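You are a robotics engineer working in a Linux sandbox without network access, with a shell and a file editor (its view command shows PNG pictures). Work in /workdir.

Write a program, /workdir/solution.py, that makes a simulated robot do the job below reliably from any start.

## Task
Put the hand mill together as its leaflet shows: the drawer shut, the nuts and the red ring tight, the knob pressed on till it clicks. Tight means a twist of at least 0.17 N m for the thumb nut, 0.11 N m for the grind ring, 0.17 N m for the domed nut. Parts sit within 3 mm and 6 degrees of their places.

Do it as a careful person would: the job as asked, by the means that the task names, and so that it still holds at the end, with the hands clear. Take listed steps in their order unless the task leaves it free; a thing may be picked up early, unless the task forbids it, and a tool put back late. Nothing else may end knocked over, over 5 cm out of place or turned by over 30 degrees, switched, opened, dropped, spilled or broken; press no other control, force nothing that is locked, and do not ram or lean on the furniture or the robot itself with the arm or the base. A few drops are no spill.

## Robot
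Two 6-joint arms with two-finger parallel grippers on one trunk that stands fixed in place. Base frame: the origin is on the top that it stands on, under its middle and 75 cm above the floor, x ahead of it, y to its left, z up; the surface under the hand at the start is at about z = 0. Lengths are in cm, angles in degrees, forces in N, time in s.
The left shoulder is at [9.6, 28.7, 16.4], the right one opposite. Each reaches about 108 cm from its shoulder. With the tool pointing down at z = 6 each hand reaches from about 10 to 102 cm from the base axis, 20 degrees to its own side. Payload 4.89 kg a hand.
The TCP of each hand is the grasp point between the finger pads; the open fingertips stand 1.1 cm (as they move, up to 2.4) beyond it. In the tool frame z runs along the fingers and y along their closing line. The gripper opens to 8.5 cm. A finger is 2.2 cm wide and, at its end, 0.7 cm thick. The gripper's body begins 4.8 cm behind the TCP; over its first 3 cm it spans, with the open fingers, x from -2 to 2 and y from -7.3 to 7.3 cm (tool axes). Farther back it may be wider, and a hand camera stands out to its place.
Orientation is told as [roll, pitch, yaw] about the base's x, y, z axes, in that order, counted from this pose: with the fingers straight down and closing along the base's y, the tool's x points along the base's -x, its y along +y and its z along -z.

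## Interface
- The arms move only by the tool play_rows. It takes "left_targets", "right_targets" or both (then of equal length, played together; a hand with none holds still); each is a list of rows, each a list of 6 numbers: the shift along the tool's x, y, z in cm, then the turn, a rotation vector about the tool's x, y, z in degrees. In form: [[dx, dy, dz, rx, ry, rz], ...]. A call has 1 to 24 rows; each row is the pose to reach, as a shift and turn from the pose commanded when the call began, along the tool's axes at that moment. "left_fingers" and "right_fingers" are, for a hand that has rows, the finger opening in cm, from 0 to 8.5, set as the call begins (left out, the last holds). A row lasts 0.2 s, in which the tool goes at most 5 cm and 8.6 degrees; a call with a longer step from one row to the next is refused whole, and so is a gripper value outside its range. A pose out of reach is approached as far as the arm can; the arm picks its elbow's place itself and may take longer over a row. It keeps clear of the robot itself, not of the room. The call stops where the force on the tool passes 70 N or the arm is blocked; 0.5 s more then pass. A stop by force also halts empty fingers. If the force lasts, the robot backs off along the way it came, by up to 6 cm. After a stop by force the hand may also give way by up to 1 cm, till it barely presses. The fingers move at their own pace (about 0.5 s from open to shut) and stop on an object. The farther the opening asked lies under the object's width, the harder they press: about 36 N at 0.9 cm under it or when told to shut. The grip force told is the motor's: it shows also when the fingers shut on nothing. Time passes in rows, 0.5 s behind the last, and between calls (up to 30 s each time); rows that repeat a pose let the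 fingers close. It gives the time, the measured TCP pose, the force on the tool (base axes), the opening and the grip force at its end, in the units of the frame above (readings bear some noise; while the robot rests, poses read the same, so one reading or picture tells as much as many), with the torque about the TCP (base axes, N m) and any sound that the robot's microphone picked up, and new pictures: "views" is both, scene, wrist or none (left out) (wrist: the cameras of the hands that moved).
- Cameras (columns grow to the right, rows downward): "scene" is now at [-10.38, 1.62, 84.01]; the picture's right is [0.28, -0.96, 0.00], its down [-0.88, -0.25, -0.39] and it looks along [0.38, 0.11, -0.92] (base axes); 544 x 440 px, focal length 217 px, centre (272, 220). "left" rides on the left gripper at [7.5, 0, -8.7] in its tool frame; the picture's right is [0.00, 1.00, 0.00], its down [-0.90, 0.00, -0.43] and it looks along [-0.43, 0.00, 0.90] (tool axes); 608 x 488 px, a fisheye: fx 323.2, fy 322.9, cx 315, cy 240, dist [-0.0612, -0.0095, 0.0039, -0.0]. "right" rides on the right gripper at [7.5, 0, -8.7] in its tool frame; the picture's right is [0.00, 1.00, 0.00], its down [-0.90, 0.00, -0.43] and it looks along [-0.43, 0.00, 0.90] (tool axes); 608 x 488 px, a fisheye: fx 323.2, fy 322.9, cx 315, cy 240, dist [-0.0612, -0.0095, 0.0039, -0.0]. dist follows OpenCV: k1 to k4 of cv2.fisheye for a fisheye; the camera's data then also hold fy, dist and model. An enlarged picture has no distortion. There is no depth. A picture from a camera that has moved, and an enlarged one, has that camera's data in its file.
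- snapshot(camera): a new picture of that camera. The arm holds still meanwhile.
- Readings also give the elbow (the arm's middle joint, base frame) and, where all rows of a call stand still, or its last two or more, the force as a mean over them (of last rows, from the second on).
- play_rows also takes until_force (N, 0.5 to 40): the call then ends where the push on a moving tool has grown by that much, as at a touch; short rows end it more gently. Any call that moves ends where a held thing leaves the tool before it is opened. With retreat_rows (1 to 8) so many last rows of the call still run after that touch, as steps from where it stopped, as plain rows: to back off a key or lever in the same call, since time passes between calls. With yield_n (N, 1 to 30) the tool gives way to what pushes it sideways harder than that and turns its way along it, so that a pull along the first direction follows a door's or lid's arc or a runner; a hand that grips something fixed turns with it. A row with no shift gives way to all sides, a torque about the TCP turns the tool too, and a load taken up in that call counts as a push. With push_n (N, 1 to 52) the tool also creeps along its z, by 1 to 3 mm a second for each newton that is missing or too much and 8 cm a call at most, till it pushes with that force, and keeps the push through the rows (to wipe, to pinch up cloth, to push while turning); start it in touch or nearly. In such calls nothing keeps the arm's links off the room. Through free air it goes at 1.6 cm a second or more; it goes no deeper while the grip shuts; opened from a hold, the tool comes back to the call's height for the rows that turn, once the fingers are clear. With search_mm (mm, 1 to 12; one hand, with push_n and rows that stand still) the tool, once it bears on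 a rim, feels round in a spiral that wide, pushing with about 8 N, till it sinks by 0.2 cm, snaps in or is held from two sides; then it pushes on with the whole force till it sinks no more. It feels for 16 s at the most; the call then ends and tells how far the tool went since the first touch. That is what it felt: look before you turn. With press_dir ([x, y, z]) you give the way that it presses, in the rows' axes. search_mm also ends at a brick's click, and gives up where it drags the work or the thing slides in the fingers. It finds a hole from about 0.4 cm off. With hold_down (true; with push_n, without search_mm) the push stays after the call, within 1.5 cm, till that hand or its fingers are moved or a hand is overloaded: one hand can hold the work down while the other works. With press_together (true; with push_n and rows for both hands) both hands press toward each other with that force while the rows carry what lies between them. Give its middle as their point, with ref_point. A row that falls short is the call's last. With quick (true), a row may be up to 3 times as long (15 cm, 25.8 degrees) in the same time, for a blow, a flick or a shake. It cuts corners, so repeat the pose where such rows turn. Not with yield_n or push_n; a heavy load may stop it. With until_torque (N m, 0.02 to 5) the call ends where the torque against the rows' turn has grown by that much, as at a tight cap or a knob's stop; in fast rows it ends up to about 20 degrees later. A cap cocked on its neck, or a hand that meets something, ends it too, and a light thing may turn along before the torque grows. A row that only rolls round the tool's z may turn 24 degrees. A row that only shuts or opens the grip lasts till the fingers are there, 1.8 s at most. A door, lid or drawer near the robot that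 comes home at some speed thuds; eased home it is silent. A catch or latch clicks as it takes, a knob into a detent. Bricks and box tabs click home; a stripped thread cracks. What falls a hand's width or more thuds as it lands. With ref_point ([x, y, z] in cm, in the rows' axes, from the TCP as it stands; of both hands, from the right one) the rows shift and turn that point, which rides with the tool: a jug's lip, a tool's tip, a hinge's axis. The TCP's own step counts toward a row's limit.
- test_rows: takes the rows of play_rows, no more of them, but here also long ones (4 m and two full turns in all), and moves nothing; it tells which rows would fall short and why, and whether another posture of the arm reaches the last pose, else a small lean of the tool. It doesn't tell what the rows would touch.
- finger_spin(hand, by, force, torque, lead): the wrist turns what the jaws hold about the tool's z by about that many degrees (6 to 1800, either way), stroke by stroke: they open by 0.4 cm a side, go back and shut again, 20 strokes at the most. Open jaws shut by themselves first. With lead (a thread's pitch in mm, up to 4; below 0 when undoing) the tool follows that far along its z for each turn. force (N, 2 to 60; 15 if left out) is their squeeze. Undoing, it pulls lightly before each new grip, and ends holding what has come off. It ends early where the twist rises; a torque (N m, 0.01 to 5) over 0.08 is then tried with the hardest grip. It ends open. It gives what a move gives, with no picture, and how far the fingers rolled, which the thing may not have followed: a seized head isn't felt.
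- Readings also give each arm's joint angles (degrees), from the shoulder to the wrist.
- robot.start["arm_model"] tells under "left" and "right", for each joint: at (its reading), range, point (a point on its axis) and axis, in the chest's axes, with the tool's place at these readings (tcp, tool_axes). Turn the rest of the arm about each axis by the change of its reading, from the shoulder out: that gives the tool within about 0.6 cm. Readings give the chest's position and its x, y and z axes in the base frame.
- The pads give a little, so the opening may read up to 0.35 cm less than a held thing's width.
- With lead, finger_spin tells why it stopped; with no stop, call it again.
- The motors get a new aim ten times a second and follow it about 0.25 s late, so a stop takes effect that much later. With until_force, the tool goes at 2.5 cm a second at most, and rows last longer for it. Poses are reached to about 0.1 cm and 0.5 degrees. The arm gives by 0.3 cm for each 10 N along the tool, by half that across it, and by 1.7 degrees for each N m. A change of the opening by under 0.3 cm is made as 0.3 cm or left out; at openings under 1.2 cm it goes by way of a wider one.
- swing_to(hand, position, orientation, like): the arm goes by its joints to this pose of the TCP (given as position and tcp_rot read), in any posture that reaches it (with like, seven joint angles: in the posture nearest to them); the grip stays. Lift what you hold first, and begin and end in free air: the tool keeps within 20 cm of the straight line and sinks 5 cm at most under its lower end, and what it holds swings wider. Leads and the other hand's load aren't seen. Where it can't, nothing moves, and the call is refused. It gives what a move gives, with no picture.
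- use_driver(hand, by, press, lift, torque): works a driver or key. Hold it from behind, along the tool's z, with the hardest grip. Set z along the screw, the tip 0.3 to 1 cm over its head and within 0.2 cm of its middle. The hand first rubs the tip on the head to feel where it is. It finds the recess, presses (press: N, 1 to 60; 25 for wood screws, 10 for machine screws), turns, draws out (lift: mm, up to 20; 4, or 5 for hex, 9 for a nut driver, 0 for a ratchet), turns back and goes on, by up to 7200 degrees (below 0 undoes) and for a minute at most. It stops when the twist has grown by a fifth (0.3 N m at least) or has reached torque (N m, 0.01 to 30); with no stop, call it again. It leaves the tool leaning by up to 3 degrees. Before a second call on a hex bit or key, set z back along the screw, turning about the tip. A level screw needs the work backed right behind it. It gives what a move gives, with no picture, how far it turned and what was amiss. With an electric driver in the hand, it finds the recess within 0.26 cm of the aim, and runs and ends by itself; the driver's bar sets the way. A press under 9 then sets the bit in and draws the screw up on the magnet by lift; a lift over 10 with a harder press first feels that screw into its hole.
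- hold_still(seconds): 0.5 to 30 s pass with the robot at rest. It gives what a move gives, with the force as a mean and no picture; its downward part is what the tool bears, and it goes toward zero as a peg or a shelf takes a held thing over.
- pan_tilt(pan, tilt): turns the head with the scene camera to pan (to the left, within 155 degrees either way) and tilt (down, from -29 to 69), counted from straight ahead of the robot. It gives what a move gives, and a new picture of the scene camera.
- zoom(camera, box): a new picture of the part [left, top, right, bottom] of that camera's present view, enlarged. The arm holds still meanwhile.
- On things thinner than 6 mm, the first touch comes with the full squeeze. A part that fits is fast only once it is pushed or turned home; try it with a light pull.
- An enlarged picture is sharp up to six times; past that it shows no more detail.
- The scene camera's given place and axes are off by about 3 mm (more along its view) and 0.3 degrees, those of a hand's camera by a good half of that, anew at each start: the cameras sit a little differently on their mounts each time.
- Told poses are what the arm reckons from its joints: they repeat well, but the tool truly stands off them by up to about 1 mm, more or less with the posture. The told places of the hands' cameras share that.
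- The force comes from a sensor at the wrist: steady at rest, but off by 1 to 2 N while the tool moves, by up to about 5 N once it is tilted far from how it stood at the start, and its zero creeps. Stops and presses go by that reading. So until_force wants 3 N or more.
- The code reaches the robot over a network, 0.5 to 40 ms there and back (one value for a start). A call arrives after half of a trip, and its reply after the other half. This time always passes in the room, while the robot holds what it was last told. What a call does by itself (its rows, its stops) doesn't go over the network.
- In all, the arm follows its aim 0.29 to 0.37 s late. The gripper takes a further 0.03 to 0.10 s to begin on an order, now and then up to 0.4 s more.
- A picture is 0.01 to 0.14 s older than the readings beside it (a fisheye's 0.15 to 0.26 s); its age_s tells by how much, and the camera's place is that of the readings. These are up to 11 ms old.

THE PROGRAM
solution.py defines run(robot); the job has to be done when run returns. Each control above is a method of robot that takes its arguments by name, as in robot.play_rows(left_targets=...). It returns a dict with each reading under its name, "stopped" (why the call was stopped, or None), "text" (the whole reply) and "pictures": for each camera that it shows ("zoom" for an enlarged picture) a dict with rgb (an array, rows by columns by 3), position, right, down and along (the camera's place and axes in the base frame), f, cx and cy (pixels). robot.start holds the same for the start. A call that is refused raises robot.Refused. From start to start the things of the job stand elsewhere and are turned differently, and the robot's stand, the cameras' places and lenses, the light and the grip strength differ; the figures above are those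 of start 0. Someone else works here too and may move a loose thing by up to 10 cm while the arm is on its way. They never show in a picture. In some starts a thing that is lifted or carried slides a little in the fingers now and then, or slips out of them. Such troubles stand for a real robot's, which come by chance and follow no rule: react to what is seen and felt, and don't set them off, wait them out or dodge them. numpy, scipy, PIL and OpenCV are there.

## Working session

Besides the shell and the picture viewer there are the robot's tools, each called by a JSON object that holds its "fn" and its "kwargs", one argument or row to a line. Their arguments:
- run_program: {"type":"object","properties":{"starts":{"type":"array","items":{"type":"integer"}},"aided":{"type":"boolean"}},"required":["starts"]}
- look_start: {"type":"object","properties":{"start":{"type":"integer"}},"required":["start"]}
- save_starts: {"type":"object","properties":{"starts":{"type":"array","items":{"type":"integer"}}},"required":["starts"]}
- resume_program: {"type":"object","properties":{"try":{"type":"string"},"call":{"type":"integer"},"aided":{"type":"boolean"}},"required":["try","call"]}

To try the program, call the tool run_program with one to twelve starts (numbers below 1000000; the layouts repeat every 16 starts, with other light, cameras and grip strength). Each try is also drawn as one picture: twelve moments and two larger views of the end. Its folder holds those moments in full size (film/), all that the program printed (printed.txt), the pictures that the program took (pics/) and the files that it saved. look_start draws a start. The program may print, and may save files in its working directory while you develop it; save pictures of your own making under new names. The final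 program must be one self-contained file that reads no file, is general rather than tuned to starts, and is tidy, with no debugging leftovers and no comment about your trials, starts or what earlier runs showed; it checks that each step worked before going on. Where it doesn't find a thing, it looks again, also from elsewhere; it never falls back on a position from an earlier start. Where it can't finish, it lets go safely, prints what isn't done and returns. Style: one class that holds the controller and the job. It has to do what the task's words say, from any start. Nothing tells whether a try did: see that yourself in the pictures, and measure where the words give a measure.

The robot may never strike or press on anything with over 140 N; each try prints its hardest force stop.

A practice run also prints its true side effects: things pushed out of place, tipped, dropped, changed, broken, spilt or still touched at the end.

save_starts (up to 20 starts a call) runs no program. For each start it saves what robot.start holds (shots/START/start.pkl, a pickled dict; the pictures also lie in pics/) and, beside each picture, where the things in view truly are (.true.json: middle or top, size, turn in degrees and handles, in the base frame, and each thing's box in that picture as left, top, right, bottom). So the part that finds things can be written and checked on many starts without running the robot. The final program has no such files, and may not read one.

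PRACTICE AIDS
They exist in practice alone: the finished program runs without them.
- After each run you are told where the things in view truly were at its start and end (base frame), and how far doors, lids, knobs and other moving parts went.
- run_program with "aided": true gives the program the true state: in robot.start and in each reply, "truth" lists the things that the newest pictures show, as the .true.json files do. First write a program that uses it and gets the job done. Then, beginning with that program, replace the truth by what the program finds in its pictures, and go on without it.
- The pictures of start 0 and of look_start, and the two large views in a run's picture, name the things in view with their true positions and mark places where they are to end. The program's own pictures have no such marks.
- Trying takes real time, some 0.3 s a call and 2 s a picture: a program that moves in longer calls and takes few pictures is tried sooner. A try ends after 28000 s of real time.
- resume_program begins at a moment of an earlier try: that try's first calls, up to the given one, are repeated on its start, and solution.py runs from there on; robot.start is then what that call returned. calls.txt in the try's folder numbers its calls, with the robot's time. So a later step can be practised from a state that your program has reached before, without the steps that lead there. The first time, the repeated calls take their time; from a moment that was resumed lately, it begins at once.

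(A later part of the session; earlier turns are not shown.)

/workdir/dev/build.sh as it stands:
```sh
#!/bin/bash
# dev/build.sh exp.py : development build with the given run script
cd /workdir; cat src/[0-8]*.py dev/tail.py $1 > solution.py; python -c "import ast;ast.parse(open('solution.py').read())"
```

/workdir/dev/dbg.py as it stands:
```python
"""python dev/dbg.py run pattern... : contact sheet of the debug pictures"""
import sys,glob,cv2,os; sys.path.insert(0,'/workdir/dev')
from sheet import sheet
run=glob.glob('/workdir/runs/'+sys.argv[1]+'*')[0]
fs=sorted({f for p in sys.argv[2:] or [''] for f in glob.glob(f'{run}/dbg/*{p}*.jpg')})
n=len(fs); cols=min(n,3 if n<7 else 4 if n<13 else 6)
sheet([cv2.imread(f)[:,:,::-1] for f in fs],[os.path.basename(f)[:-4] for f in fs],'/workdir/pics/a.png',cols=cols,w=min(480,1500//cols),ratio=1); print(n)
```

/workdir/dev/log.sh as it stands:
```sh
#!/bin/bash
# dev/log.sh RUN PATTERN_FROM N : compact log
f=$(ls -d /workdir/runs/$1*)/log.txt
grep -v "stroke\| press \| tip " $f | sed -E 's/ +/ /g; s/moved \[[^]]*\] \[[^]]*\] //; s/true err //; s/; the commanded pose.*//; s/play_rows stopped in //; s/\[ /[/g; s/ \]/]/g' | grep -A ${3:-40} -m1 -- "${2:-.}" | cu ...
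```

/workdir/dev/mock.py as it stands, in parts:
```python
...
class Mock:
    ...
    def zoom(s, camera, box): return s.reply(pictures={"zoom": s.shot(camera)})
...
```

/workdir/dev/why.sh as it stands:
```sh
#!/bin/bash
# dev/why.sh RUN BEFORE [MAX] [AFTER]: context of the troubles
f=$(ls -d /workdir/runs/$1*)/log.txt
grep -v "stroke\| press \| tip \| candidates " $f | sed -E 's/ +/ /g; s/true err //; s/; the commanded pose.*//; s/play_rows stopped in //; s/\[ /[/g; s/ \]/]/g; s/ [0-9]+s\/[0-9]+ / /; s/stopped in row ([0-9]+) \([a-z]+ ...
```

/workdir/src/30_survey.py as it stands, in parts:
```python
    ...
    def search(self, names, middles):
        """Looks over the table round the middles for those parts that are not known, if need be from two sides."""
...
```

```bash
cd /workdir && dev/why.sh 040_start78 6 2 1 220; grep -n "" runs/040_start78/calls.txt | sed -n 470,500p | cut -c1-200
```

```text
#475 STEP 15 put the crank on
#475 crank yaw 45
#477 mill case [38.67 22.39 0.01 y-178.2 t0.0] share 0.86 moved [-0.01 -0. 0.01] [-0. 0. -0.] | [0.03 0.01 0.03] yaw -178 tilt 0
#481 square [38.65, 22.39, 19.0] [-0.1, -0.1, 137.0] F [-0.6, -0.2, 2.3] T [0.04, -0.15, 0.01] o 0.68 37.0
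#483 shift crank left 0 [23.60 -12.57 2.82 y111.1 t180.0] [51.65 -9.33 2.81 y120.0 t180.0]
#488 last look crank [26.29 -19.58 0.02 y111.1 t0.0] share 0.65 moved [-0.01 -0.01 0.01] [-0.02 -0.01 0.] | [-0.07 0.17 -0.02] yaw 111 tilt 0
trying again: the crank was missed
#495 crank yaw 45
#497 mill case [38.71 22.44 0.01 y-178.3 t0.0] share 0.85 moved [0.04 0.06 0.] [0. -0. -0.09] | [-0.01 -0.04 0.03] yaw -178 tilt 0
#501 square [38.81, 22.38, 19.06] [0.1, 0.2, -43.4] F [-0.1, 0.0, 1.0] T [0.06, -0.04, 0.05] o 0.72 36.7
#511 judge crank 2 l [26.33 -19.59 -0.01 y111.4 t0.0] score 1.26 lead 0.83 colour 0.35 | [-0.09 0.19 0.01] yaw 112 tilt 0
#511 shift crank left 0 [23.59 -12.60 2.79 y111.4 t180.0] [13.96 2.02 2.81 y-160.0 t180.0]
#513 last look crank [26.37 -19.56 -0.00 y111.6 t0.0] share 0.71 moved [0.04 0.03 0.01] [-0.03 -0.01 0.19] | [-0.12 0.17 0.01] yaw 112 tilt 0
trying again: the crank was missed
#520 crank yaw 45
470:470 1118.6 s play_rows
471:471 1120.0 s play_rows
472:472 1124.5 s play_rows
473:473 1125.5 s hold_still
474:474 1127.0 s play_rows
475:475 1128.6 s play_rows
476:476 1131.9 s play_rows
477:477 1131.9 s zoom
478:478 1133.2 s play_rows
479:479 1134.8 s play_rows
480:480 1136.4 s play_rows
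481:481 1137.2 s play_rows
482:482 1138.7 s play_rows
483:483 1140.1 s play_rows
484:484 1155.7 s play_rows
485:485 1158.5 s play_rows
486:486 1164.0 s play_rows
487:487 1166.0 s play_rows
488:488 1166.0 s zoom
489:489 1167.3 s play_rows
490:490 1169.7 s play_rows
491:491 1171.1 s play_rows
492:492 1172.9 s play_rows
493:493 1174.9 s play_rows
494:494 1176.4 s play_rows
495:495 1177.4 s play_rows
496:496 1182.9 s play_rows
497:497 1182.9 s zoom
498:498 1184.1 s play_rows
499:499 1185.7 s play_rows
500:500 1187.3 s play_rows
```

```bash
cd /workdir && cat > dev/x.py <<'EOF'
def run(robot):
    print(robot.start["text"][:1500])
    r=robot.zoom(camera="left", box=[200,250,430,480])
EOF
dev/build.sh dev/x.py; cat dev/map.py | head -30; python dev/dbg.py 040_start78 _488_ _513_
```

```text
exec("".join(open(f).read() for f in sorted(__import__('glob').glob('/workdir/src/[0-8]*.py')))+open('/workdir/dev/tail.py').read())
from mock import Mock
from sheet import sheet
ims=[]
for s in map(int,sys.argv[1:]):
    b=Dev(Mock(globals(),s)); b.seed(s); im=np.full((480,760,3),255,np.uint8)
    px=lambda p:(int((75-p[1])*6),int((70-p[0])*6))
    for p in b.work_places(1.5): cv2.circle(im,px(p),1,(170,220,170),-1)
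    for p in b.walls[b.walls[:,2]<13]: cv2.circle(im,px(p),1,(200,200,255),-1)
    for n,t in b.things.items():
        if n=='leaflet': continue
        for so in t.form.solids:
            h=cv2.convexHull(np.array([px(p) for p in carry(t.pose,so.corners)])); cv2.polylines(im,[h],True,(0,0,0))
        cv2.putText(im,n,px(t.pose[:3,3]),0,.4,(200,0,0))
    for p in carry(b.things['case'].pose,DRAWER_LANE): cv2.circle(im,px(p),1,(255,0,255),-1)
    for c in [*BASES,MAST[0]]: cv2.circle(im,px(c),int(c[3]*6),(0,0,200))
    ims.append(im)
sheet(ims,sys.argv[1:],'/workdir/pics/a.png',cols=2,w=760,ratio=480/760)
2
```

{"fn": "resume_program", "kwargs": {
  "try": "040_start78",
  "call": 491,
  "aided": true
}}

```text
start 78: the program ran to its end; ended at 1171 s after 1 calls; force stops 0; side effects: mill crank is still touched; picture: runs/041_start78/film.png
truly, at the start (base frame, cm): mill case middle [38.6, 22.3, 6.9], turned -174.0 degrees; grounds drawer middle [21.9, 17.6, 1.9], turned -56.0 degrees; mill spindle middle [40.3, -14.5, 6.8], turned -90.0 degrees; cone burr middle [39.6, -5.9, 2.3], turned 29.0 degrees; ring burr middle [24.1, 36.1, 0.9], turned 147.0 degrees; bean hopper middle [26.5, 45.1, 2.1], turned 175.0 degrees; bearing bridge middle [50.5, 50.0, 0.9], turned 64.0 degrees; mill spring middle [53.9, -11.6, 0.6], turned -70.0 degrees; spring collar middle [48.4, 4.1, 0.4], turned 132.0 degrees; mill crank middle [24.9, -16.0, 1.1], turned 111.0 degrees; thumb nut middle [41.8, 5.7, 1.1], turned 0.0 degrees; thumb nut middle [32.3, -19.8, 0.7], turned -60.0 degrees; grind ring middle [19.9, -4.2, 0.7], turned -19.0 degrees; domed nut middle [21.9, -6.7, 0.9], turned 142.0 degrees; crank knob middle [45.4, -20.8, 1.5], turned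 -39.0 degrees; hand mill leaflet middle [63.2, 21.0, 13.3], turned -89.0 degrees
truly, at the end (base frame, cm): mill case middle [38.7, 22.4, 6.9], turned -178.0 degrees; grounds drawer middle [38.6, 23.6, 2.9], turned -178.0 degrees; mill spindle middle [38.7, 22.4, 11.8], turned -43.0 degrees; cone burr middle [38.6, 22.4, 7.5], turned 103.0 degrees; ring burr middle [38.6, 22.4, 7.5], turned 84.0 degrees; bean hopper middle [38.6, 22.4, 9.7], turned 165.0 degrees; bearing bridge middle [38.7, 22.4, 12.7], turned 2.0 degrees; mill spring middle [38.6, 22.4, 14.7], turned -42.0 degrees; spring collar middle [38.6, 22.4, 15.7], turned 160.0 degrees; mill crank middle [24.9, -16.0, 1.1], turned 112.0 degrees; thumb nut middle [44.0, 22.6, 13.3], turned 17.0 degrees; thumb nut middle [33.4, 22.3, 13.3], turned -11.0 degrees; grind ring middle [38.7, 22.4, 13.4], turned -95.0 degrees; domed nut middle [21.9, -6.7, 0.9], turned 142.0 degrees; crank knob middle [45.4, -20.8, 1.5], turned -39.0 degrees; mill parts board middle [34.8, -6.5, 1.1], turned -90.0 degrees
truly, parts that move: pizza box lid flap turns from 90 (shut) to 0 (open) degrees: 0 at the start, 0 to 0 on the way, 0 at the end
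time_s: 1171.1
left_position: [23.6, -12.62, 2.82]
left_tcp_rot: [-0.1, -0.3, -68.8]
left_ft_force: [-0.2, -0.3, 0.2]
left_mean force: [0.04, -0.24, 0.26]
left_ft_torque: [0.05, -0.05, 0.03]
left_opening: 1.6
left_grasp_force: 36.9
left_joint angles: [58.6, 25.2, 0.0, 110.1, 135.6, 89.9, -10.2]
left_elbow: [14.9, 26.18, 54.8]
right_position: [46.24, -28.51, 44.95]
right_tcp_rot: [-0.1, 0.1, -0.2]
right_ft_force: [-0.9, -0.2, 1.0]
right_mean force: [-0.86, -0.28, 1.07]
right_ft_torque: [0.03, -0.11, 0.0]
right_opening: 2.0
right_grasp_force: 0.1
right_joint angles: [0.2, -9.9, 0.0, 83.8, 73.7, 90.1, 0.3]
right_elbow: [-1.3, -41.3, 58.31]
left joints allow a turn about the tool's z of: [160.0, -180.0]
chest position: [-0.01, 0.0, 16.4]
chest axes: [[1.0, 0.0, 0.0], [0.0, 1.0, 0.0], [0.0, 0.0, 1.0]]
head pan, tilt: [15.1, 66.0]
```

```bash
cd /workdir && dev/why.sh 040_start66 7 20 2 190
```

```text
#246 in hand burr [35.28 15.43 20.16 y6.2 t0.6] share 0.91 moved [0.01 -0. 0.01] [-0. 0.45 0.] | [0.12 0.07 0.04] yaw -145 tilt 0
#252 lowered burr 0.34 [26.95, 14.56, 10.09] [0.1, 29.0, 6.2] F [0.5, -0.2, -2.0] T [0.04, 0.1, -0.02] o 4.14 38.0
#254 lowered burr 0.23 [26.94, 14.51, 9.98] [0.1, 29.0, 6.2] F [0.3, 0.0, -2.3] T [0.01, 0.12, -0.01] o 4.14 38.7
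#256 lowered burr 0.19 [26.93, 14.52, 9.94] [0.0, 29.2, 6.2] F [0.0, -0.3, -2.5] T [0.02, 0.16, -0.04] o 4.14 38.1
#258 STEP 8 put the hopper in
#258 plan hopper left lean 30 cost 0.0 [22.42 48.72 3.73 y169.7 t150.0] [26.32 14.40 11.32 y126.1 t150.0]
#260 last look hopper [22.31 48.71 -0.06 y-115.3 t0.0] share 0.86 moved [-0.07 -0.02 -0.02] [0. 0. 0.] | [0.09 0.09 0.06] yaw 51 tilt 0
trying again: the hopper was missed
#273 judge hopper 2 l [28.59 47.64 -0.05 y-171.6 t0.0] score 1.10 lead 0.66 colour 0.24 | [0.01 0.06 0.05] yaw 47 tilt 0
#273 plan hopper left lean 30 cost 0.0 [28.63 47.63 3.72 y173.3 t150.0] [26.32 14.40 11.32 y126.1 t150.0]
--
#282 mill case [26.30 14.47 -0.02 y96.1 t0.0] share 0.76 moved [0. 0.03 0.03] [-0.01 0. 0.05] | [0.1 0.03 0.06] yaw 96 tilt 0
#283 in hand hopper [31.64 7.22 20.28 y-53.6 t0.4] share 0.83 moved [0.01 0. -0.01] [-0. 0.21 -0.] | [0.05 -0.02 0.12] yaw 0 tilt 0
#289 lowered hopper -0.02 [26.39, 14.43, 11.35] [-0.1, 29.6, -53.6] F [1.0, -0.4, -1.2] T [0.07, 0.16, 0.04] o 7.7 38.4
#291 STEP 9 put the bridge in
#291 plan bridge right lean 0 cost 1.1 [31.90 33.22 2.64 y-89.3 t180.0] [26.30 14.47 14.45 y-83.9 t180.0]
#295 last look bridge [32.09 33.23 -0.02 y-89.3 t0.0] share 0.78 moved [0.19 0.01 0.01] [0.03 -0. -0.01] | [-0.09 -0.03 0.02] yaw -89 tilt 0
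 STOP 299 row 8 (right hand): the held thing left the tool
trying again: the bridge did not come up
#310 judge bridge 2 r [23.66 32.88 -0.03 y-83.1 t0.0] score 1.17 lead 0.53 colour 0.54 | [-0.16 0.02 0.03] yaw -83 tilt 0
#310 plan bridge left lean 15 cost 1.665 [24.01 29.95 2.70 y96.9 t165.0] [26.62 11.53 14.51 y96.1 t165.0]
--
#439 lowered second nut -0.08 [27.19, 8.09, 15.9] [0.0, -0.3, 125.4] F [-2.2, -2.2, 0.1] T [0.17, -0.02, -0.02] o 2.11 39.3
 STOP 483 row 17 (right hand): the torque grew by the amount asked
#490 felt [0. 0.11 0.12 0.15 0.2 0.24] -0.01
#491 tight second nut 5.968523172328647 0.24000000000000002
#492 STEP 12 screw the ring tight
#492 plan ring left lean 15 cost 1.125 [20.98 26.71 2.70 y91.7 t165.0] [26.40 14.58 15.83 y110.6 t165.0]
#496 last look ring [20.79 26.70 -0.01 y-148.3 t0.0] share 0.15 moved [-0.19 0.02 -0.] [-0. -0. 0.] | [-0.39 0. 0.01] yaw -70 tilt 0
trying again: the ring is not where it was
#507 judge ring 2 l [20.34 26.60 -0.01 y148.9 t0.0] score 0.73 lead 0.40 colour 0.43 | [0.06 0.1 0.01] yaw -70 tilt 0
#507 plan ring left lean 15 cost 1.1 [20.33 26.04 2.80 y88.9 t165.0] [26.97 14.61 15.93 y-174.4 t165.0]
#509 last look ring [20.32 26.73 -0.00 y148.9 t0.0] share 0.62 moved [-0.01 0.13 0.] [0.01 -0. 0.] | [0.08 -0.03 0.] yaw -70 tilt 0
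#514 in hand ring [20.26 26.77 6.50 y-91.1 t0.0] share 0.66 moved [0.01 -0.02 -0.01] [-0. 0.06 0.] | [0.04 -0.07 0.] yaw -70 tilt 0
#516 mill case [26.24 13.99 -0.00 y95.4 t0.0] share 0.09 moved [-0.17 -0.56 -0.03] [-0. 0.01 -0.19] | [-0.44 -0.69 0.04] yaw 102 tilt 0
trying again: the mill is not where it was
#523 lowered ring 0.02 [20.36, 26.08, 2.83] [0.0, 14.8, -90.9] F [0.4, 0.9, -1.3] T [-0.12, 0.06, 0.07] o 3.4 39.1
#536 judge ring 2 l [20.40 26.50 -0.00 y134.7 t0.0] score 0.77 lead 0.39 colour 0.43 | [0. 0.1 0.] yaw -70 tilt 0
--
#664 in hand crank [20.71 5.99 20.27 y55.6 t2.7] share 0.53 moved [-0.04 0. -0.17] [-0. -2.58 -0.02] | [0.01 -0.04 0.3] yaw 55 tilt 8
#668 lowered crank 1.36 [27.75, 16.3, 20.42] [0.1, 4.5, -124.2] F [-0.3, 0.6, -1.0] T [-0.14, -0.06, 0.04] o 1.18 38.7
#670 lowered crank 1.36 [27.75, 16.34, 20.42] [0.1, 4.5, -124.2] F [-0.7, 0.5, -1.1] T [-0.11, -0.1, 0.03] o 1.18 38.7
#672 lowered crank 1.35 [27.77, 16.29, 20.41] [-0.2, 4.6, -124.8] F [0.1, 0.8, -0.7] T [-0.16, 0.03, 0.04] o 1.18 38.8
 STOP 673 row 2 (left hand): it sank and bears again, or is held from two sides
#673 felt [28.02, 16.55, 18.36] [-0.1, 3.9, -124.7] F [-0.3, 0.5, -0.1] T [-0.13, -0.02, 0.03] o 1.18 39.0 the left tool went since the first touch: [0.18, 0.29, -2.04] stopped in row 2 (lef
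#675 lowered crank -0.66 [28.04, 16.52, 18.37] [0.2, 4.1, -124.7] F [-0.6, 0.4, -0.5] T [-0.1, -0.08, 0.03] o 1.18 38.9
trying again: the crank does not go onto its place
#683 lowered crank 0.24 [38.17, -24.63, 3.02] [-0.2, 4.3, -134.4] F [-0.9, 0.4, -0.6] T [-0.08, -0.16, 0.04] o 1.18 38.9
#685 lowered crank 0.18 [38.17, -24.64, 2.99] [-0.2, 4.7, -134.7] F [-0.8, 0.6, -0.9] T [-0.1, -0.11, 0.03] o 1.18 38.4
--
#704 plan crank left lean 0 cost 1.24 [38.40 -24.61 2.71 y45.4 t180.0] [28.08 16.75 18.95 y55.7 t180.0]
#708 last look crank [35.43 -27.36 -0.01 y45.5 t0.0] share 0.69 moved [-0.16 0.1 -0.01] [0.02 -0.01 0.09] | [0.11 -0.05 0.01] yaw 45 tilt 0
#713 in hand crank [35.40 -27.30 6.41 y45.7 t0.1] share 0.78 moved [0.01 -0.03 0.07] [-0.01 0.2 -0.] | [0.05 -0.1 0.08] yaw 46 tilt 0
#715 mill case [25.80 13.40 -0.06 y100.6 t0.0] share 0.68 moved [-0.03 -0.04 -0.] [-0. 0. -0.02] | [0.1 -0. 0.1] yaw 101 tilt 0
#716 in hand crank [20.76 6.07 20.06 y55.4 t0.2] share 0.75 moved [-0.01 -0.01 0.01] [-0. -0.11 0.03] | [0.08 -0.08 0.03] yaw 55 tilt 0
#720 lowered crank 2.05 [27.91, 16.4, 21.09] [0.1, 0.0, -124.1] F [-0.2, 0.9, -1.1] T [-0.17, -0.02, 0.04] o 1.18 38.7
#722 lowered crank 2.07 [27.88, 16.47, 21.1] [0.1, -0.1, -124.1] F [-0.3, 0.5, -1.2] T [-0.12, -0.01, 0.04] o 1.18 38.7
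trying again: the crank has slipped
#729 crank yaw -45
#731 mill case [25.82 13.42 -0.04 y100.7 t0.0] share 0.69 moved [0.03 0.02 0.02] [0. -0. 0.04] | [0.08 -0.02 0.08] yaw 101 tilt 0
```

```bash
cd /workdir && dev/log.sh 040_start66 "STEP 10" 42 200; echo; grep -n "stroke" runs/040_start66/log.txt | sed -n '20,42p' | sed -E 's/ +/ /g' | cut -c1-170
```

```text
#329 868s/1074 STEP 10 screw the first nut tight
#329 868s/1075 shift first nut right 0 [51.00 -3.26 2.79 y154.1 t171.7] [34.38 27.34 2.93 y-120.0 t180.0]
#332 876s/1078 last look first nut [50.95 -3.03 -0.11 y48.9 t8.3] share 0.75 | [-0.13 -0.01 0.12] yaw -159 tilt 0
#337 884s/1083 in hand first nut [50.95 -3.09 6.41 y-25.9 t8.4] share 0.60 | [-0.13 0.06 0.1] yaw -159 tilt 1
#340 893s/1088 lowered first nut -0.01 [34.35, 27.37, 3.0] [-0.1, 0.1, 60.2] F [0.2, -0.1, 0.2] T [0.03, 0.01, 0.01] o 2.11 39.4
#346 902s/1095 judge first nut 2 r [34.50 27.30 -0.00 y-102.8 t4.1] score 0.98 lead 0.53 colour 0.44 | [-0.15 0.08 0.01] yaw -73 tilt 0
#346 902s/1095 plan first nut right lean 0 cost 0.65 [34.31 27.35 2.71 y-42.9 t175.9] [25.67 19.76 15.86 y-54.0 t180.0]
#348 907s/1097 last look first nut [34.51 27.34 -0.01 y-102.8 t4.1] share 0.55 | [-0.16 0.05 0.01] yaw -73 tilt 0
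#353 914s/1100 in hand first nut [34.45 27.37 6.50 y137.2 t4.1] share 0.84 | [-0.1 0.02 -0.] yaw -73 tilt 2
#355 917s/1101 mill case [26.48 14.40 0.01 y96.1 t0.0] share 0.82 | [-0.08 0.1 0.03] yaw 96 tilt 0
#356 917s/1102 in hand first nut [25.62 19.72 18.61 y126.2 t0.3] share 0.80 | [-0.02 -0.02 0.09] yaw -84 tilt 3
#360 923s/1106 lowered first nut -0.04 [25.94, 19.64, 15.92] [0.0, -0.2, 126.2] F [-0.6, 2.9, -0.2] T [0.06, -0.03, -0.01] o 2.18 38.3
 STOP 406 row 6 (right hand): the torque grew by the amount asked
#416 1048s/1192 felt [0. 0.1 0.1 0.15 0.14 0.08 0.17 0.21 0.29] 0.0
#417 1050s/1193 tight first nut 6.030016395277026 0.29
#418 1052s/1194 STEP 11 screw the second nut tight
#418 1052s/1194 plan second nut right lean 0 cost 0.65 [45.51 -21.06 2.73 y-118.9 t180.0] [27.04 9.13 15.94 y-53.9 t180.0]
#420 1057s/1197 last look second nut [45.52 -21.07 0.00 y151.1 t0.0] share 0.56 | [-0.12 0.07 -0.] yaw 7 tilt 0
#425 1065s/1201 in hand second nut [45.61 -21.02 6.50 y61.1 t0.3] share 0.46 | [-0.11 0.01 -0.] yaw 8 tilt 0
#427 1070s/1205 mill case [26.41 14.56 0.03 y95.6 t0.0] share 0.93 | [-0.11 0.04 0.01] yaw 96 tilt 0
#428 1070s/1206 in hand second nut [21.75 16.42 18.74 y126.2 t0.1] share 0.56 | [-0.05 -0.02 0.06] yaw 80 tilt 0
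#432 1077s/1210 lowered second nut 0.39 [27.0, 9.18, 16.37] [0.0, 0.1, 125.7] F [-0.8, 0.0, 0.5] T [0.05, -0.03, 0.0] o 2.11 38.7
#434 1079s/1213 lowered second nut 0.37 [26.98, 9.16, 16.35] [-0.1, -0.1, 125.7] F [-0.9, 0.0, 0.1] T [0.04, -0.02, -0.01] o 2.11 39.1
#436 1081s/1215 lowered second nut 0.35 [26.98, 9.15, 16.33] [-0.2, -0.4, 125.7] F [-0.5, 0.4, 0.3] T [0.01, 0.03, -0.01] o 2.11 38.5
#437 1095s/1231 felt [27.26, 8.09, 15.93] [0.1, -0.3, 125.4] F [-7.4, 0.5, 8.2] T [0.03, 0.2, 0.02] o 2.11 39.1 the right tool went since the first touch: [0.31, -1.06, -0.01]
#439 1097s/1233 lowered second nut -0.08 [27.19, 8.09, 15.9] [0.0, -0.3, 125.4] F [-2.2, -2.2, 0.1] T [0.17, -0.02, -0.02] o 2.11 39.3
 STOP 483 row 17 (right hand): the torque grew by the amount asked
#490 1226s/1358 felt [0. 0.11 0.12 0.15 0.2 0.24] -0.01
#491 1227s/1359 tight second nut 5.968523172328647 0.24000000000000002
#492 1229s/1360 STEP 12 screw the ring tight
#492 1229s/1363 plan ring left lean 15 cost 1.125 [20.98 26.71 2.70 y91.7 t165.0] [26.40 14.58 15.83 y110.6 t165.0]
#496 1245s/1368 last look ring [20.79 26.70 -0.01 y-148.3 t0.0] share 0.15 | [-0.39 0. 0.01] yaw -70 tilt 0
trying again: the ring is not where it was
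#502 1253s/1372 candidates ring [20.40 26.72 -0.00 y-0.0 t0.0] 0.27 [19.30 24.88 -0.00 y-0.0 t0.0] 0.03
#507 1265s/1381 judge ring 2 l [20.34 26.60 -0.01 y148.9 t0.0] score 0.73 lead 0.40 colour 0.43 | [0.06 0.1 0.01] yaw -70 tilt 0
#507 1265s/1383 plan ring left lean 15 cost 1.1 [20.33 26.04 2.80 y88.9 t165.0] [26.97 14.61 15.93 y-174.4 t165.0]
#509 1276s/1387 last look ring [20.32 26.73 -0.00 y148.9 t0.0] share 0.62 | [0.08 -0.03 0.] yaw -70 tilt 0
#514 1283s/1391 in hand ring [20.26 26.77 6.50 y-91.1 t0.0] share 0.66 | [0.04 -0.07 0.] yaw -70 tilt 0
#516 1288s/1395 mill case [26.24 13.99 -0.00 y95.4 t0.0] share 0.09 | [-0.44 -0.69 0.04] yaw 102 tilt 0
trying again: the mill is not where it was
#523 1302s/1403 lowered ring 0.02 [20.36, 26.08, 2.83] [0.0, 14.8, -90.9] F [0.4, 0.9, -1.3] T [-0.12, 0.06, 0.07] o 3.4 39.1
#529 1310s/1408 candidates case [25.74 13.16 -0.00 y-77.2 t0.0] 0.31
#531 1317s/1412 candidates ring [20.36 26.63 -0.00 y-0.0 t0.0] 0.26 [18.49 25.64 -0.00 y-0.0 t0.0] 0.03

172:#444 1106s/1239 stroke 120 [27.18, 8.2, 16.19] [0.0, 0.2, 30.2] F [1.0, -4.1, 0.5] T [0.06, 0.03, 0.01] o 2.15 38.8
173:#446 1111s/1243 stroke 240 [27.21, 8.16, 16.21] [0.1, 0.3, 29.6] F [2.0, -3.9, 0.3] T [-0.03, 0.04, 0.02] o 2.11 38.9
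174:#448 1117s/1248 stroke 360 [27.18, 8.15, 16.16] [0.0, 0.2, 30.1] F [0.7, -3.4, -0.9] T [0.01, -0.02, 0.01] o 2.11 38.6
175:#451 1123s/1253 stroke 480 [27.17, 8.17, 16.13] [-0.3, 0.0, 30.2] F [4.0, -3.3, 0.1] T [-0.02, 0.07, 0.03] o 2.11 38.5
176:#453 1129s/1258 stroke 600 [27.15, 8.2, 16.13] [-0.4, 0.1, 29.8] F [3.6, -3.9, -0.3] T [-0.01, -0.01, 0.02] o 2.11 38.8
177:#455 1135s/1263 stroke 720 [27.15, 8.18, 16.12] [-0.3, 0.1, 30.1] F [3.6, -3.8, -0.3] T [0.06, -0.03, 0.02] o 2.11 38.8
178:#458 1143s/1269 stroke 840 [27.14, 8.12, 16.01] [-0.1, 0.1, 30.1] F [2.2, -5.5, 1.9] T [-0.13, 0.04, 0.03] o 2.11 38.5
179:#460 1150s/1274 stroke 960 [27.16, 8.14, 15.95] [0.0, 0.0, 30.1] F [4.4, -4.0, 0.0] T [-0.12, 0.04, 0.01] o 2.11 38.8
180:#462 1156s/1280 stroke 1080 [27.18, 8.18, 16.03] [-0.2, -0.2, 30.0] F [2.9, -3.4, -0.4] T [0.0, -0.04, 0.01] o 2.11 39.3
181:#465 1164s/1287 stroke 1200 [27.14, 8.18, 15.92] [-0.1, -0.1, 29.9] F [4.2, -4.4, 0.5] T [0.09, 0.09, 0.01] o 2.11 39.1
182:#467 1170s/1294 stroke 1320 [27.12, 8.18, 15.89] [-0.1, 0.1, 30.0] F [1.0, -4.6, 0.5] T [0.04, -0.02, 0.02] o 2.11 39.3
183:#469 1176s/1300 stroke 1440 [27.16, 8.21, 15.84] [-0.2, 0.1, 30.0] F [3.7, -3.8, -0.5] T [0.07, -0.09, 0.02] o 2.11 38.6
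184:#471 1182s/1307 stroke 1560 [27.13, 8.18, 15.9] [-0.1, 0.2, 29.9] F [3.2, -3.5, 0.1] T [-0.05, -0.09, 0.03] o 2.11 38.8
185:#474 1188s/1315 stroke 1680 [27.12, 8.19, 15.77] [-0.1, 0.2, 29.8] F [1.5, -4.2, 0.1] T [0.01, 0.07, 0.03] o 2.11 38.9
186:#476 1194s/1322 stroke 1800 [27.15, 8.18, 15.76] [0.0, 0.1, 29.9] F [4.2, -3.9, 0.4] T [-0.02, 0.05, 0.01] o 2.11 38.6
187:#478 1200s/1330 stroke 1920 [27.13, 8.2, 15.76] [-0.1, 0.1, 29.9] F [1.7, -4.6, 0.6] T [0.07, -0.05, 0.02] o 2.11 38.7
188:#481 1210s/1341 stroke 2040 [27.14, 8.14, 15.64] [-0.1, -0.1, 29.9] F [4.3, -3.9, 0.5] T [0.08, 0.09, 0.02] o 2.11 38.7
190:#483 1217s/1351 stroke 2149 [27.11, 8.13, 15.58] [0.2, -0.2, 41.4] F [1.5, -2.3, -0.2] T [0.15, 0.03, -0.06] o 2.11 38.7 stopped in row 17 (right hand): the torque gr
216:#558 1372s/1451 stroke 160 [25.79, 13.36, 15.92] [0.0, 0.0, -110.0] F [2.3, 5.0, -0.7] T [-0.1, -0.05, 0.06] o 3.4 38.7
217:#560 1379s/1458 stroke 320 [25.76, 13.3, 15.95] [0.1, 0.2, -110.0] F [1.9, 1.3, -0.6] T [-0.05, 0.11, 0.05] o 3.4 38.8
218:#563 1387s/1463 stroke 480 [25.72, 13.36, 15.88] [0.2, 0.0, -110.3] F [2.6, 0.5, -1.4] T [0.07, 0.03, 0.05] o 3.37 38.0
219:#565 1392s/1468 stroke 640 [25.78, 13.32, 15.88] [0.0, 0.0, -110.0] F [2.1, 0.7, -0.4] T [-0.03, 0.15, 0.08] o 3.33 38.7
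220:#568 1401s/1476 stroke 800 [25.73, 13.25, 15.7] [0.2, -0.3, -109.9] F [3.0, -2.9, -1.2] T [-0.03, -0.11, 0.04] o 3.37 38.8
```

```bash
cd /workdir && cat > dev/slides.py <<'EOF'
import glob,re,sys,numpy as np
for f in sorted(glob.glob('/workdir/runs/%s*/log.txt'%sys.argv[1])):
    for l in open(f):
        m=re.search(r"in hand (.*?) \[.* t([\d.]+)\] share ([\d.]+) moved \[(.*?)\] \[(.*?)\] \| true err \[(.*?)\] yaw (\S+) tilt (\S+)",l)
        if m:
            mv,tr,er=(np.array(m[k].split(),float) for k in (4,5,6))
            if np.abs(er).max()>.24 or np.abs(mv).max()>.14 or abs(float(m[2])-float(m[8]))>3.5 or float(m[3])<.45:
                print(f[14:25],l.split()[0],m[1],'t',m[2],'true',m[8],'share',m[3],'moved',mv,tr,'err',er)
EOF
python dev/slides.py 040; dev/log.sh 040_start66 "STEP 15" 60 170 | grep -v "mill case\|candid\|judge" | tail -32
```

```text
040_start65 #196 burr t 0.2 true 0 share 0.93 moved [ 0.17 -0.01  0.02] [-0.    0.29  0.  ] err [ 0.01 -0.03 -0.08]
040_start65 #340 second nut t 0.1 true 0 share 0.39 moved [-0.04 -0.01  0.  ] [-0. -0. -0.] err [ 0.04 -0.07  0.01]
040_start66 #337 first nut t 8.4 true 1 share 0.60 moved [ 0.02 -0.    0.  ] [-0.   -0.02  0.  ] err [-0.13  0.06  0.1 ]
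040_start66 #589 spring t 0.1 true 0 share 0.39 moved [ 0.01 -0.01  0.  ] [-0. -0.  0.] err [-0.06 -0.03 -0.01]
040_start66 #592 spring t 0.3 true 0 share 0.41 moved [ 0.   -0.01  0.  ] [-0.   -0.01  0.  ] err [-0.15  0.05 -0.01]
040_start66 #607 collar t 0.3 true 0 share 0.42 moved [ 0.   -0.01  0.01] [-0.    0.01  0.  ] err [ 0.04 -0.09  0.07]
040_start66 #649 crank t 1.9 true 7 share 0.54 moved [ 0.04  0.01 -0.13] [ 0.   -1.96 -0.09] err [ 0.06 -0.12  0.16]
040_start66 #664 crank t 2.7 true 8 share 0.53 moved [-0.04  0.   -0.17] [-0.   -2.58 -0.02] err [ 0.01 -0.04  0.3 ]
040_start66 #844 knob t 0.4 true 0 share 0.44 moved [ 0.01 -0.01 -0.01] [ 0.    0.02 -0.  ] err [-0.06  0.01 -0.08]
040_start67 #173 drawer t 3.3 true 0 share 0.39 moved [-0.26 -0.05 -0.04] [ 0.47 -3.34  0.27] err [1.53 1.03 0.08]
040_start67 #178 drawer t 0.3 true 4 share 0.43 moved [-0.01  0.01  0.04] [-0.08  0.1   0.03] err [-0.93 -1.57 -0.04]
040_start67 #192 drawer t 3.6 true 8 share 0.46 moved [ 0.21 -0.03  0.22] [0.42 3.7  0.06] err [-0.85 -1.59 -0.24]
040_start67 #206 drawer t 1.2 true 5 share 0.44 moved [ 0.05 -0.01  0.11] [0.21 1.37 0.08] err [-0.87 -1.62 -0.13]
040_start67 #385 first nut t 4.2 true 0 share 0.61 moved [-0.01 -0.    0.01] [-0.    0.01 -0.  ] err [-0.06 -0.11  0.14]
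040_start67 #388 first nut t 0.2 true 5 share 0.65 moved [-0.01  0.    0.01] [ 0.    0.01 -0.  ] err [ 0.01 -0.03  0.05]
040_start67 #453 second nut t 5.0 true 1 share 0.68 moved [ 0.09 -0.    0.02] [ 0.  0. -0.] err [-0.2  -0.06  0.09]
040_start67 #470 second nut t 0.3 true 1 share 0.35 moved [0.03 0.   0.01] [-0.   -0.01 -0.  ] err [ 0.05 -0.12  0.07]
040_start67 #602 collar t 0.1 true 180 share 0.76 moved [-0.01  0.    0.  ] [-0.   -0.03  0.  ] err [-0.   -0.07  0.06]
040_start67 #605 collar t 0.1 true 180 share 0.69 moved [-0.  0.  0.] [-0.   -0.01 -0.  ] err [ 0.06 -0.07  0.09]
040_start67 #713 knob t 0.1 true 0 share 0.44 moved [ 0.01 -0.   -0.01] [ 0.   -0.01  0.  ] err [-0.19 -0.06 -0.03]
040_start68 #351 second nut t 7.5 true 2 share 0.51 moved [0.01 0.01 0.  ] [ 0.    0.01 -0.  ] err [ 0.   -0.13  0.03]
040_start68 #598 crank t 0.3 true 0 share 0.83 moved [ 0.15  0.   -0.07] [-0.01 -0.19 -0.14] err [ 0.04 -0.   -0.08]
040_start69 #134 case t 0.8 true 1 share 0.47 moved [0.   0.16 0.1 ] [-0.78 -0.05 -0.22] err [-0.02 -0.08 -0.02]
040_start69 #285 first nut t 6.9 true 1 share 0.62 moved [ 0.03  0.   -0.01] [ 0.   -0.02 -0.  ] err [-0.13 -0.12  0.13]
040_start69 #301 first nut t 0.3 true 0 share 0.41 moved [0.02 0.   0.01] [ 0.   -0.01  0.  ] err [-0.05 -0.02 -0.07]
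040_start69 #380 second nut t 0.3 true 1 share 0.36 moved [0.07 0.   0.  ] [ 0.   -0.01 -0.  ] err [-0.03 -0.06 -0.07]
040_start70 #124 drawer t 0.1 true 0 share 0.70 moved [-0.28  0.03  0.03] [-0.   -0.39 -0.12] err [ 0.21  0.09 -0.04]
040_start70 #167 cone t 0.1 true 5 share 0.23 moved [ 0.09 -0.   -0.  ] [-0.   -0.01 -0.  ] err [ 0.14 -0.03 -0.15]
040_start70 #170 cone t 0.1 true 5 share 0.39 moved [ 0.02 -0.02 -0.  ] [-0.01  0.01  0.  ] err [ 0.12 -0.02 -0.15]
040_start70 #193 burr t 0.3 true 0 share 0.88 moved [ 0.15 -0.    0.03] [-0.   0.2  0. ] err [-0.15 -0.03 -0.02]
040_start70 #347 second nut t 0.2 true 2 share 0.39 moved [ 0.11 -0.    0.02] [-0.    0.01  0.  ] err [ 0.04 -0.05 -0.18]
040_start73 #625 knob t 0.2 true 0 share 0.48 moved [-0.2  -0.01 -0.02] [0. 0. 0.] err [-0.06 -0.06 -0.04]
040_start74 #194 cone t 0.3 true 0 share 0.44 moved [-0.   -0.   -0.01] [-0.   -0.02  0.  ] err [ 0.06 -0.06  0.03]
040_start76 #627 knob t 0.4 true 1 share 0.40 moved [ 0.03 -0.01  0.  ] [0.   0.01 0.  ] err [-0.11 -0.08 -0.01]
040_start77 #191 drawer t 3.5 true 0 share 0.44 moved [-0.28 -0.06 -0.12] [ 0.33 -3.75  0.08] err [ 1.6   1.06 -0.03]
040_start77 #196 drawer t 0.5 true 4 share 0.47 moved [-0.02 -0.02  0.07] [0.57 0.1  0.26] err [-0.01 -1.82 -0.17]
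040_start77 #210 drawer t 2.8 true 9 share 0.36 moved [0.11 0.04 0.19] [-0.61  3.27 -0.25] err [-0.05 -1.61 -0.37]
040_start77 #224 drawer t 4.6 true 9 share 0.39 moved [0.32 0.06 0.26] [-0.81  4.88 -0.05] err [-0.02 -1.75 -0.33]
040_start77 #409 first nut t 0.2 true 0 share 0.41 moved [ 0.02 -0.01  0.01] [-0. -0. -0.] err [-0.06 -0.04  0.05]
040_start77 #496 second nut t 0.1 true 1 share 0.43 moved [-0.07 -0.01  0.  ] [-0. -0. -0.] err [-0.03  0.06  0.  ]
040_start77 #814 knob t 0.1 true 0 share 0.32 moved [-0.01 -0.01 -0.01] [ 0.    0.02 -0.  ] err [-0.02 -0.01 -0.02]
040_start78 #254 first nut t 0.5 true 0 share 0.38 moved [0.03 0.01 0.01] [ 0. -0.  0.] err [-0.03  0.12  0.07]
040_start78 #345 second nut t 0.2 true 1 share 0.40 moved [0.06 0.01 0.01] [0. 0. 0.] err [-0.05 -0.02  0.05]
 STOP 658 row 2 (left hand): it sank and bears again, or is held from two sides
#658 1574s/1602 felt [27.98, 16.55, 18.3] [0.1, 0.9, -124.1] F [-0.6, 1.0, -0.5] T [-0.17, -0.07, 0.04] o 1.18 38.6 the left tool went since the first touch: [0.12, 0.2, 
#660 1576s/1605 lowered crank -0.71 [27.97, 16.56, 18.35] [0.3, 1.8, -124.6] F [-0.1, 0.7, -0.7] T [-0.12, 0.0, 0.05] o 1.18 38.9
#664 1580s/1610 in hand crank [20.71 5.99 20.27 y55.6 t2.7] share 0.53 | [0.01 -0.04 0.3] yaw 55 tilt 8
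#668 1586s/1614 lowered crank 1.36 [27.75, 16.3, 20.42] [0.1, 4.5, -124.2] F [-0.3, 0.6, -1.0] T [-0.14, -0.06, 0.04] o 1.18 38.7
#670 1588s/1616 lowered crank 1.36 [27.75, 16.34, 20.42] [0.1, 4.5, -124.2] F [-0.7, 0.5, -1.1] T [-0.11, -0.1, 0.03] o 1.18 38.7
#672 1591s/1618 lowered crank 1.35 [27.77, 16.29, 20.41] [-0.2, 4.6, -124.8] F [0.1, 0.8, -0.7] T [-0.16, 0.03, 0.04] o 1.18 38.8
 STOP 673 row 2 (left hand): it sank and bears again, or is held from two sides
#673 1597s/1626 felt [28.02, 16.55, 18.36] [-0.1, 3.9, -124.7] F [-0.3, 0.5, -0.1] T [-0.13, -0.02, 0.03] o 1.18 39.0 the left tool went since the first touch: [0.18, 0.2
#675 1600s/1629 lowered crank -0.66 [28.04, 16.52, 18.37] [0.2, 4.1, -124.7] F [-0.6, 0.4, -0.5] T [-0.1, -0.08, 0.03] o 1.18 38.9
trying again: the crank does not go onto its place
#683 1613s/1635 lowered crank 0.24 [38.17, -24.63, 3.02] [-0.2, 4.3, -134.4] F [-0.9, 0.4, -0.6] T [-0.08, -0.16, 0.04] o 1.18 38.9
#685 1616s/1636 lowered crank 0.18 [38.17, -24.64, 2.99] [-0.2, 4.7, -134.7] F [-0.8, 0.6, -0.9] T [-0.1, -0.11, 0.03] o 1.18 38.4
#687 1619s/1639 crank yaw -45
#693 1630s/1645 square [25.8, 13.47, 18.87] [0.3, -0.2, -124.2] F [0.2, -0.8, -1.7] T [-0.13, -0.08, 0.03] o 0.7 39.1
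#704 1655s/1659 plan crank left lean 0 cost 1.24 [38.40 -24.61 2.71 y45.4 t180.0] [28.08 16.75 18.95 y55.7 t180.0]
#708 1671s/1666 last look crank [35.43 -27.36 -0.01 y45.5 t0.0] share 0.69 | [0.11 -0.05 0.01] yaw 45 tilt 0
#713 1679s/1669 in hand crank [35.40 -27.30 6.41 y45.7 t0.1] share 0.78 | [0.05 -0.1 0.08] yaw 46 tilt 0
#716 1683s/1672 in hand crank [20.76 6.07 20.06 y55.4 t0.2] share 0.75 | [0.08 -0.08 0.03] yaw 55 tilt 0
#720 1688s/1676 lowered crank 2.05 [27.91, 16.4, 21.09] [0.1, 0.0, -124.1] F [-0.2, 0.9, -1.1] T [-0.17, -0.02, 0.04] o 1.18 38.7
#722 1691s/1678 lowered crank 2.07 [27.88, 16.47, 21.1] [0.1, -0.1, -124.1] F [-0.3, 0.5, -1.2] T [-0.12, -0.01, 0.04] o 1.18 38.7
trying again: the crank has slipped
#729 1699s/1684 crank yaw -45
#735 1708s/1690 square [25.79, 13.41, 18.91] [0.1, 0.0, -124.6] F [-0.5, 0.6, -1.0] T [-0.13, -0.07, 0.04] o 0.67 39.2
#744 1725s/1703 plan crank right lean 15 cost 1.39 [36.25 18.74 2.75 y-112.3 t165.0] [28.44 17.25 19.04 y-124.3 t165.0]
#747 1738s/1708 last look crank [34.70 14.45 -0.01 y67.7 t0.0] share 0.71 | [-0.08 0.08 0.01] yaw 68 tilt 0
#752 1746s/1711 in hand crank [34.71 14.40 6.55 y67.7 t0.2] share 0.70 | [-0.09 0.03 -0.06] yaw 68 tilt 0
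#755 1748s/1714 in hand crank [27.57 15.84 20.21 y56.0 t0.3] share 0.72 | [-0.11 0.02 -0.1] yaw 56 tilt 0
#759 1754s/1716 lowered crank 1.86 [28.44, 16.9, 20.93] [0.3, 14.9, 55.5] F [0.3, -0.4, -1.1] T [0.01, 0.07, -0.06] o 1.18 39.2
#761 1758s/1719 lowered crank -0.11 [28.46, 17.04, 18.97] [-0.2, 14.8, 55.8] F [0.8, -0.8, -1.1] T [0.08, 0.12, -0.08] o 1.18 39.2
#763 1761s/1720 STEP 16 screw the domed nut tight
#763 1761s/1721 plan dome right lean 0 cost 0.65 [19.08 2.47 2.70 y-128.0 t180.0] [25.94 13.34 20.35 y-124.4 t180.0]
```

```bash
cd /workdir && dev/why.sh 040_start67 4 1 0 170; dev/why.sh 040_start67 3 20 0 170 | tail -14; echo ======; dev/why.sh 040_start68 6 20 2 170
```

```text
#132 STEP 3 put the drawer in
#132 plan drawer right lean 0 [22.42 22.42 5.18 y-147.1 t179.9] [47.37 21.99 6.40 y-121.1 t179.9]
#137 last look drawer [17.97 24.50 -0.04 y123.1 t0.1] share 0.82 moved [0.25 -0.01 0.02] [0.06 0.03 0.2] | [-0.12 0. 0.05] yaw 123 tilt 0
#142 in hand drawer [17.92 24.43 3.95 y123.4 t0.2] share 0.73 moved [0.09 -0.02 0.05] [0.04 -0.13 -0.24] | [-0.17 -0.03 0.06] yaw 123 tilt 0
trying again: the right hand has no clear way
#142 in hand drawer [17.92 24.43 3.95 y123.4 t0.2] share 0.73 moved [0.09 -0.02 0.05] [0.04 -0.13 -0.24] | [-0.17 -0.03 0.06] yaw 123 tilt 0
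trying again: the right hand has no clear way
 STOP 148 row 6 (right hand): the held thing left the tool
trying again: the drawer has slipped
--
#213 mill case [37.98 14.80 -0.01 y148.6 t0.0] share 0.47 moved [-0.08 -0.14 -0.] [0. 0. -0.3] | [0.12 -0. 0.05] yaw 149 tilt 0
#214 drawer in [41.48, 29.13, 6.05] [0.9, -1.5, -120.8] F [-0.1, -0.1, -0.3] T [0.05, -0.01, -0.03] o 0.4 41.5 touch3
#215 mill case [37.96 14.68 0.00 y148.9 t0.0] share 0.59 moved [-0.01 -0.12 0.01] [-0. -0. 0.34] | [0.04 0.02 0.04] yaw 149 tilt 0
trying again: the drawer does not go into the case
--
#308 in hand burr [36.80 42.84 6.54 y-24.4 t0.4] share 0.89 moved [0.03 -0. -0.02] [-0. 0.2 0.] | [0.09 -0.04 -0.04] yaw -114 tilt 0
 STOP 309 row 14 (left hand): the held thing left the tool
 NOTE 309 heard: thud
trying again: the left hand did not arrive: stopped in row 14 (left hand): the held thing left the tool
======
#320 felt [0. 0.09 0.11 0.18 0.21 0.21 0.28] 0.0
#321 tight first nut 6.013077736472288 0.28
#322 STEP 11 screw the second nut tight
#322 plan second nut left lean 0 cost 0.65 [46.35 -10.00 2.71 y131.0 t175.3] [42.71 21.31 15.99 y153.1 t180.0]
#327 last look second nut [46.22 -9.80 -0.01 y26.0 t4.7] share 0.69 moved [-0.04 0. -0.] [0. 0. -0.] | [0.05 -0.05 0.01] yaw 38 tilt 0
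 STOP 331 row 8 (left hand): the held thing left the tool
trying again: the second nut did not come up
#342 judge second nut 2 l [46.44 -9.65 -0.01 y-9.7 t7.5] score 1.03 lead 0.50 colour 0.34 | [-0.03 -0.06 0.02] yaw 28 tilt 0
#342 shift second nut right 0 [46.38 -10.02 2.89 y-159.9 t172.5] [27.95 21.54 2.93 y-120.0 t180.0]
--
#516 square [44.37, 16.43, 18.99] [-0.1, 0.0, -30.1] F [-0.8, 0.1, -0.1] T [-0.04, -0.06, 0.02] o 1.0 44.6
#519 square [44.38, 16.44, 19.0] [0.0, 0.2, -30.0] F [-0.2, -0.2, -0.4] T [0.02, 0.01, 0.0] o 1.0 45.1
#523 mill case [44.29 16.50 0.04 y-74.6 t0.0] share 0.81 moved [-0.08 0.06 0.01] [0.01 -0. 0.3] | [0.11 -0. -0.] yaw -75 tilt 0
#527 square [44.29, 16.45, 18.97] [0.1, -0.3, 60.3] F [1.1, -0.2, 0.3] T [-0.05, 0.18, -0.01] o 1.0 44.5
#530 square [44.29, 16.48, 18.98] [-0.1, 0.0, 60.7] F [0.6, -0.1, 0.5] T [0.09, 0.18, -0.03] o 1.0 44.8
#533 square [44.27, 16.49, 18.98] [0.1, 0.0, 60.3] F [0.8, -0.3, 0.4] T [0.01, 0.09, -0.04] o 1.0 44.4
trying again: the spindle's square cannot be set
#538 crank yaw -45
#540 mill case [44.27 16.48 0.02 y-74.6 t0.0] share 0.81 moved [-0.03 -0.02 -0.02] [-0. 0. 0.01] | [0.13 0.02 0.02] yaw -75 tilt 0
--
#547 square [44.32, 16.46, 19.0] [0.1, -0.1, 60.8] F [0.7, -0.6, 0.2] T [0.0, 0.12, -0.03] o 1.0 44.5
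#550 square [44.29, 16.45, 19.01] [0.0, -0.1, 60.5] F [0.8, -0.7, 0.0] T [0.01, 0.13, -0.02] o 1.0 44.8
#554 mill case [44.38 16.56 -0.01 y-74.6 t0.0] share 0.83 moved [0.11 0.08 -0.03] [-0. 0. -0.02] | [0.02 0.04 0.05] yaw -75 tilt 0
#558 square [44.46, 16.62, 18.96] [0.0, -0.1, -29.9] F [-0.4, 0.5, 0.1] T [-0.09, -0.03, 0.01] o 1.0 44.9
#561 square [44.43, 16.6, 18.96] [0.2, 0.0, -29.7] F [0.0, -0.4, -0.4] T [0.04, 0.02, -0.01] o 1.0 44.8
#564 square [44.43, 16.6, 18.97] [0.1, 0.0, -29.6] F [-0.8, 0.1, 0.1] T [-0.06, -0.07, 0.0] o 1.0 44.7
trying again: the spindle's square cannot be set
#569 crank yaw -45
#571 mill case [44.39 16.58 0.01 y-74.7 t0.0] share 0.83 moved [0.01 0.03 0.02] [-0. -0. -0.04] | [0.01 0.02 0.03] yaw -75 tilt 0
--
#645 lowered crank 0.70 [43.41, 15.22, 19.58] [-0.1, 16.3, 60.5] F [0.8, -0.5, 0.2] T [0.0, 0.08, -0.09] o 1.2 45.2
#647 lowered crank 0.70 [43.42, 15.21, 19.57] [0.2, 15.9, 60.0] F [0.8, -0.7, 0.6] T [0.02, 0.06, -0.1] o 1.2 44.7
#648 felt [43.3, 15.31, 19.52] [-0.6, 15.8, 60.2] F [5.2, -6.1, 6.1] T [0.01, -0.06, -0.23] o 1.2 44.8 the right tool went since the first touch: [-0.13, 0.09, -0.05]
#650 lowered crank 0.59 [43.35, 15.21, 19.45] [-0.4, 15.5, 60.9] F [2.0, -1.9, -0.1] T [0.12, 0.21, -0.14] o 1.2 44.7
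#652 lowered crank 0.57 [43.38, 15.2, 19.43] [-0.4, 15.5, 60.9] F [1.4, -1.8, -0.2] T [0.11, 0.15, -0.11] o 1.2 44.9
#654 lowered crank 0.60 [43.31, 15.2, 19.46] [-0.1, 15.6, 60.4] F [2.3, -1.4, -0.8] T [0.03, 0.17, -0.13] o 1.2 44.6
trying again: the crank does not go onto its place
#662 lowered crank 0.21 [47.43, -20.56, 2.75] [0.2, 15.8, 35.3] F [0.9, -0.1, -0.2] T [-0.05, 0.17, -0.06] o 1.2 45.0
#664 lowered crank 0.15 [47.43, -20.53, 2.7] [-0.3, 16.1, 35.7] F [0.9, -0.8, 1.4] T [0.04, 0.1, -0.07] o 1.2 45.0
```

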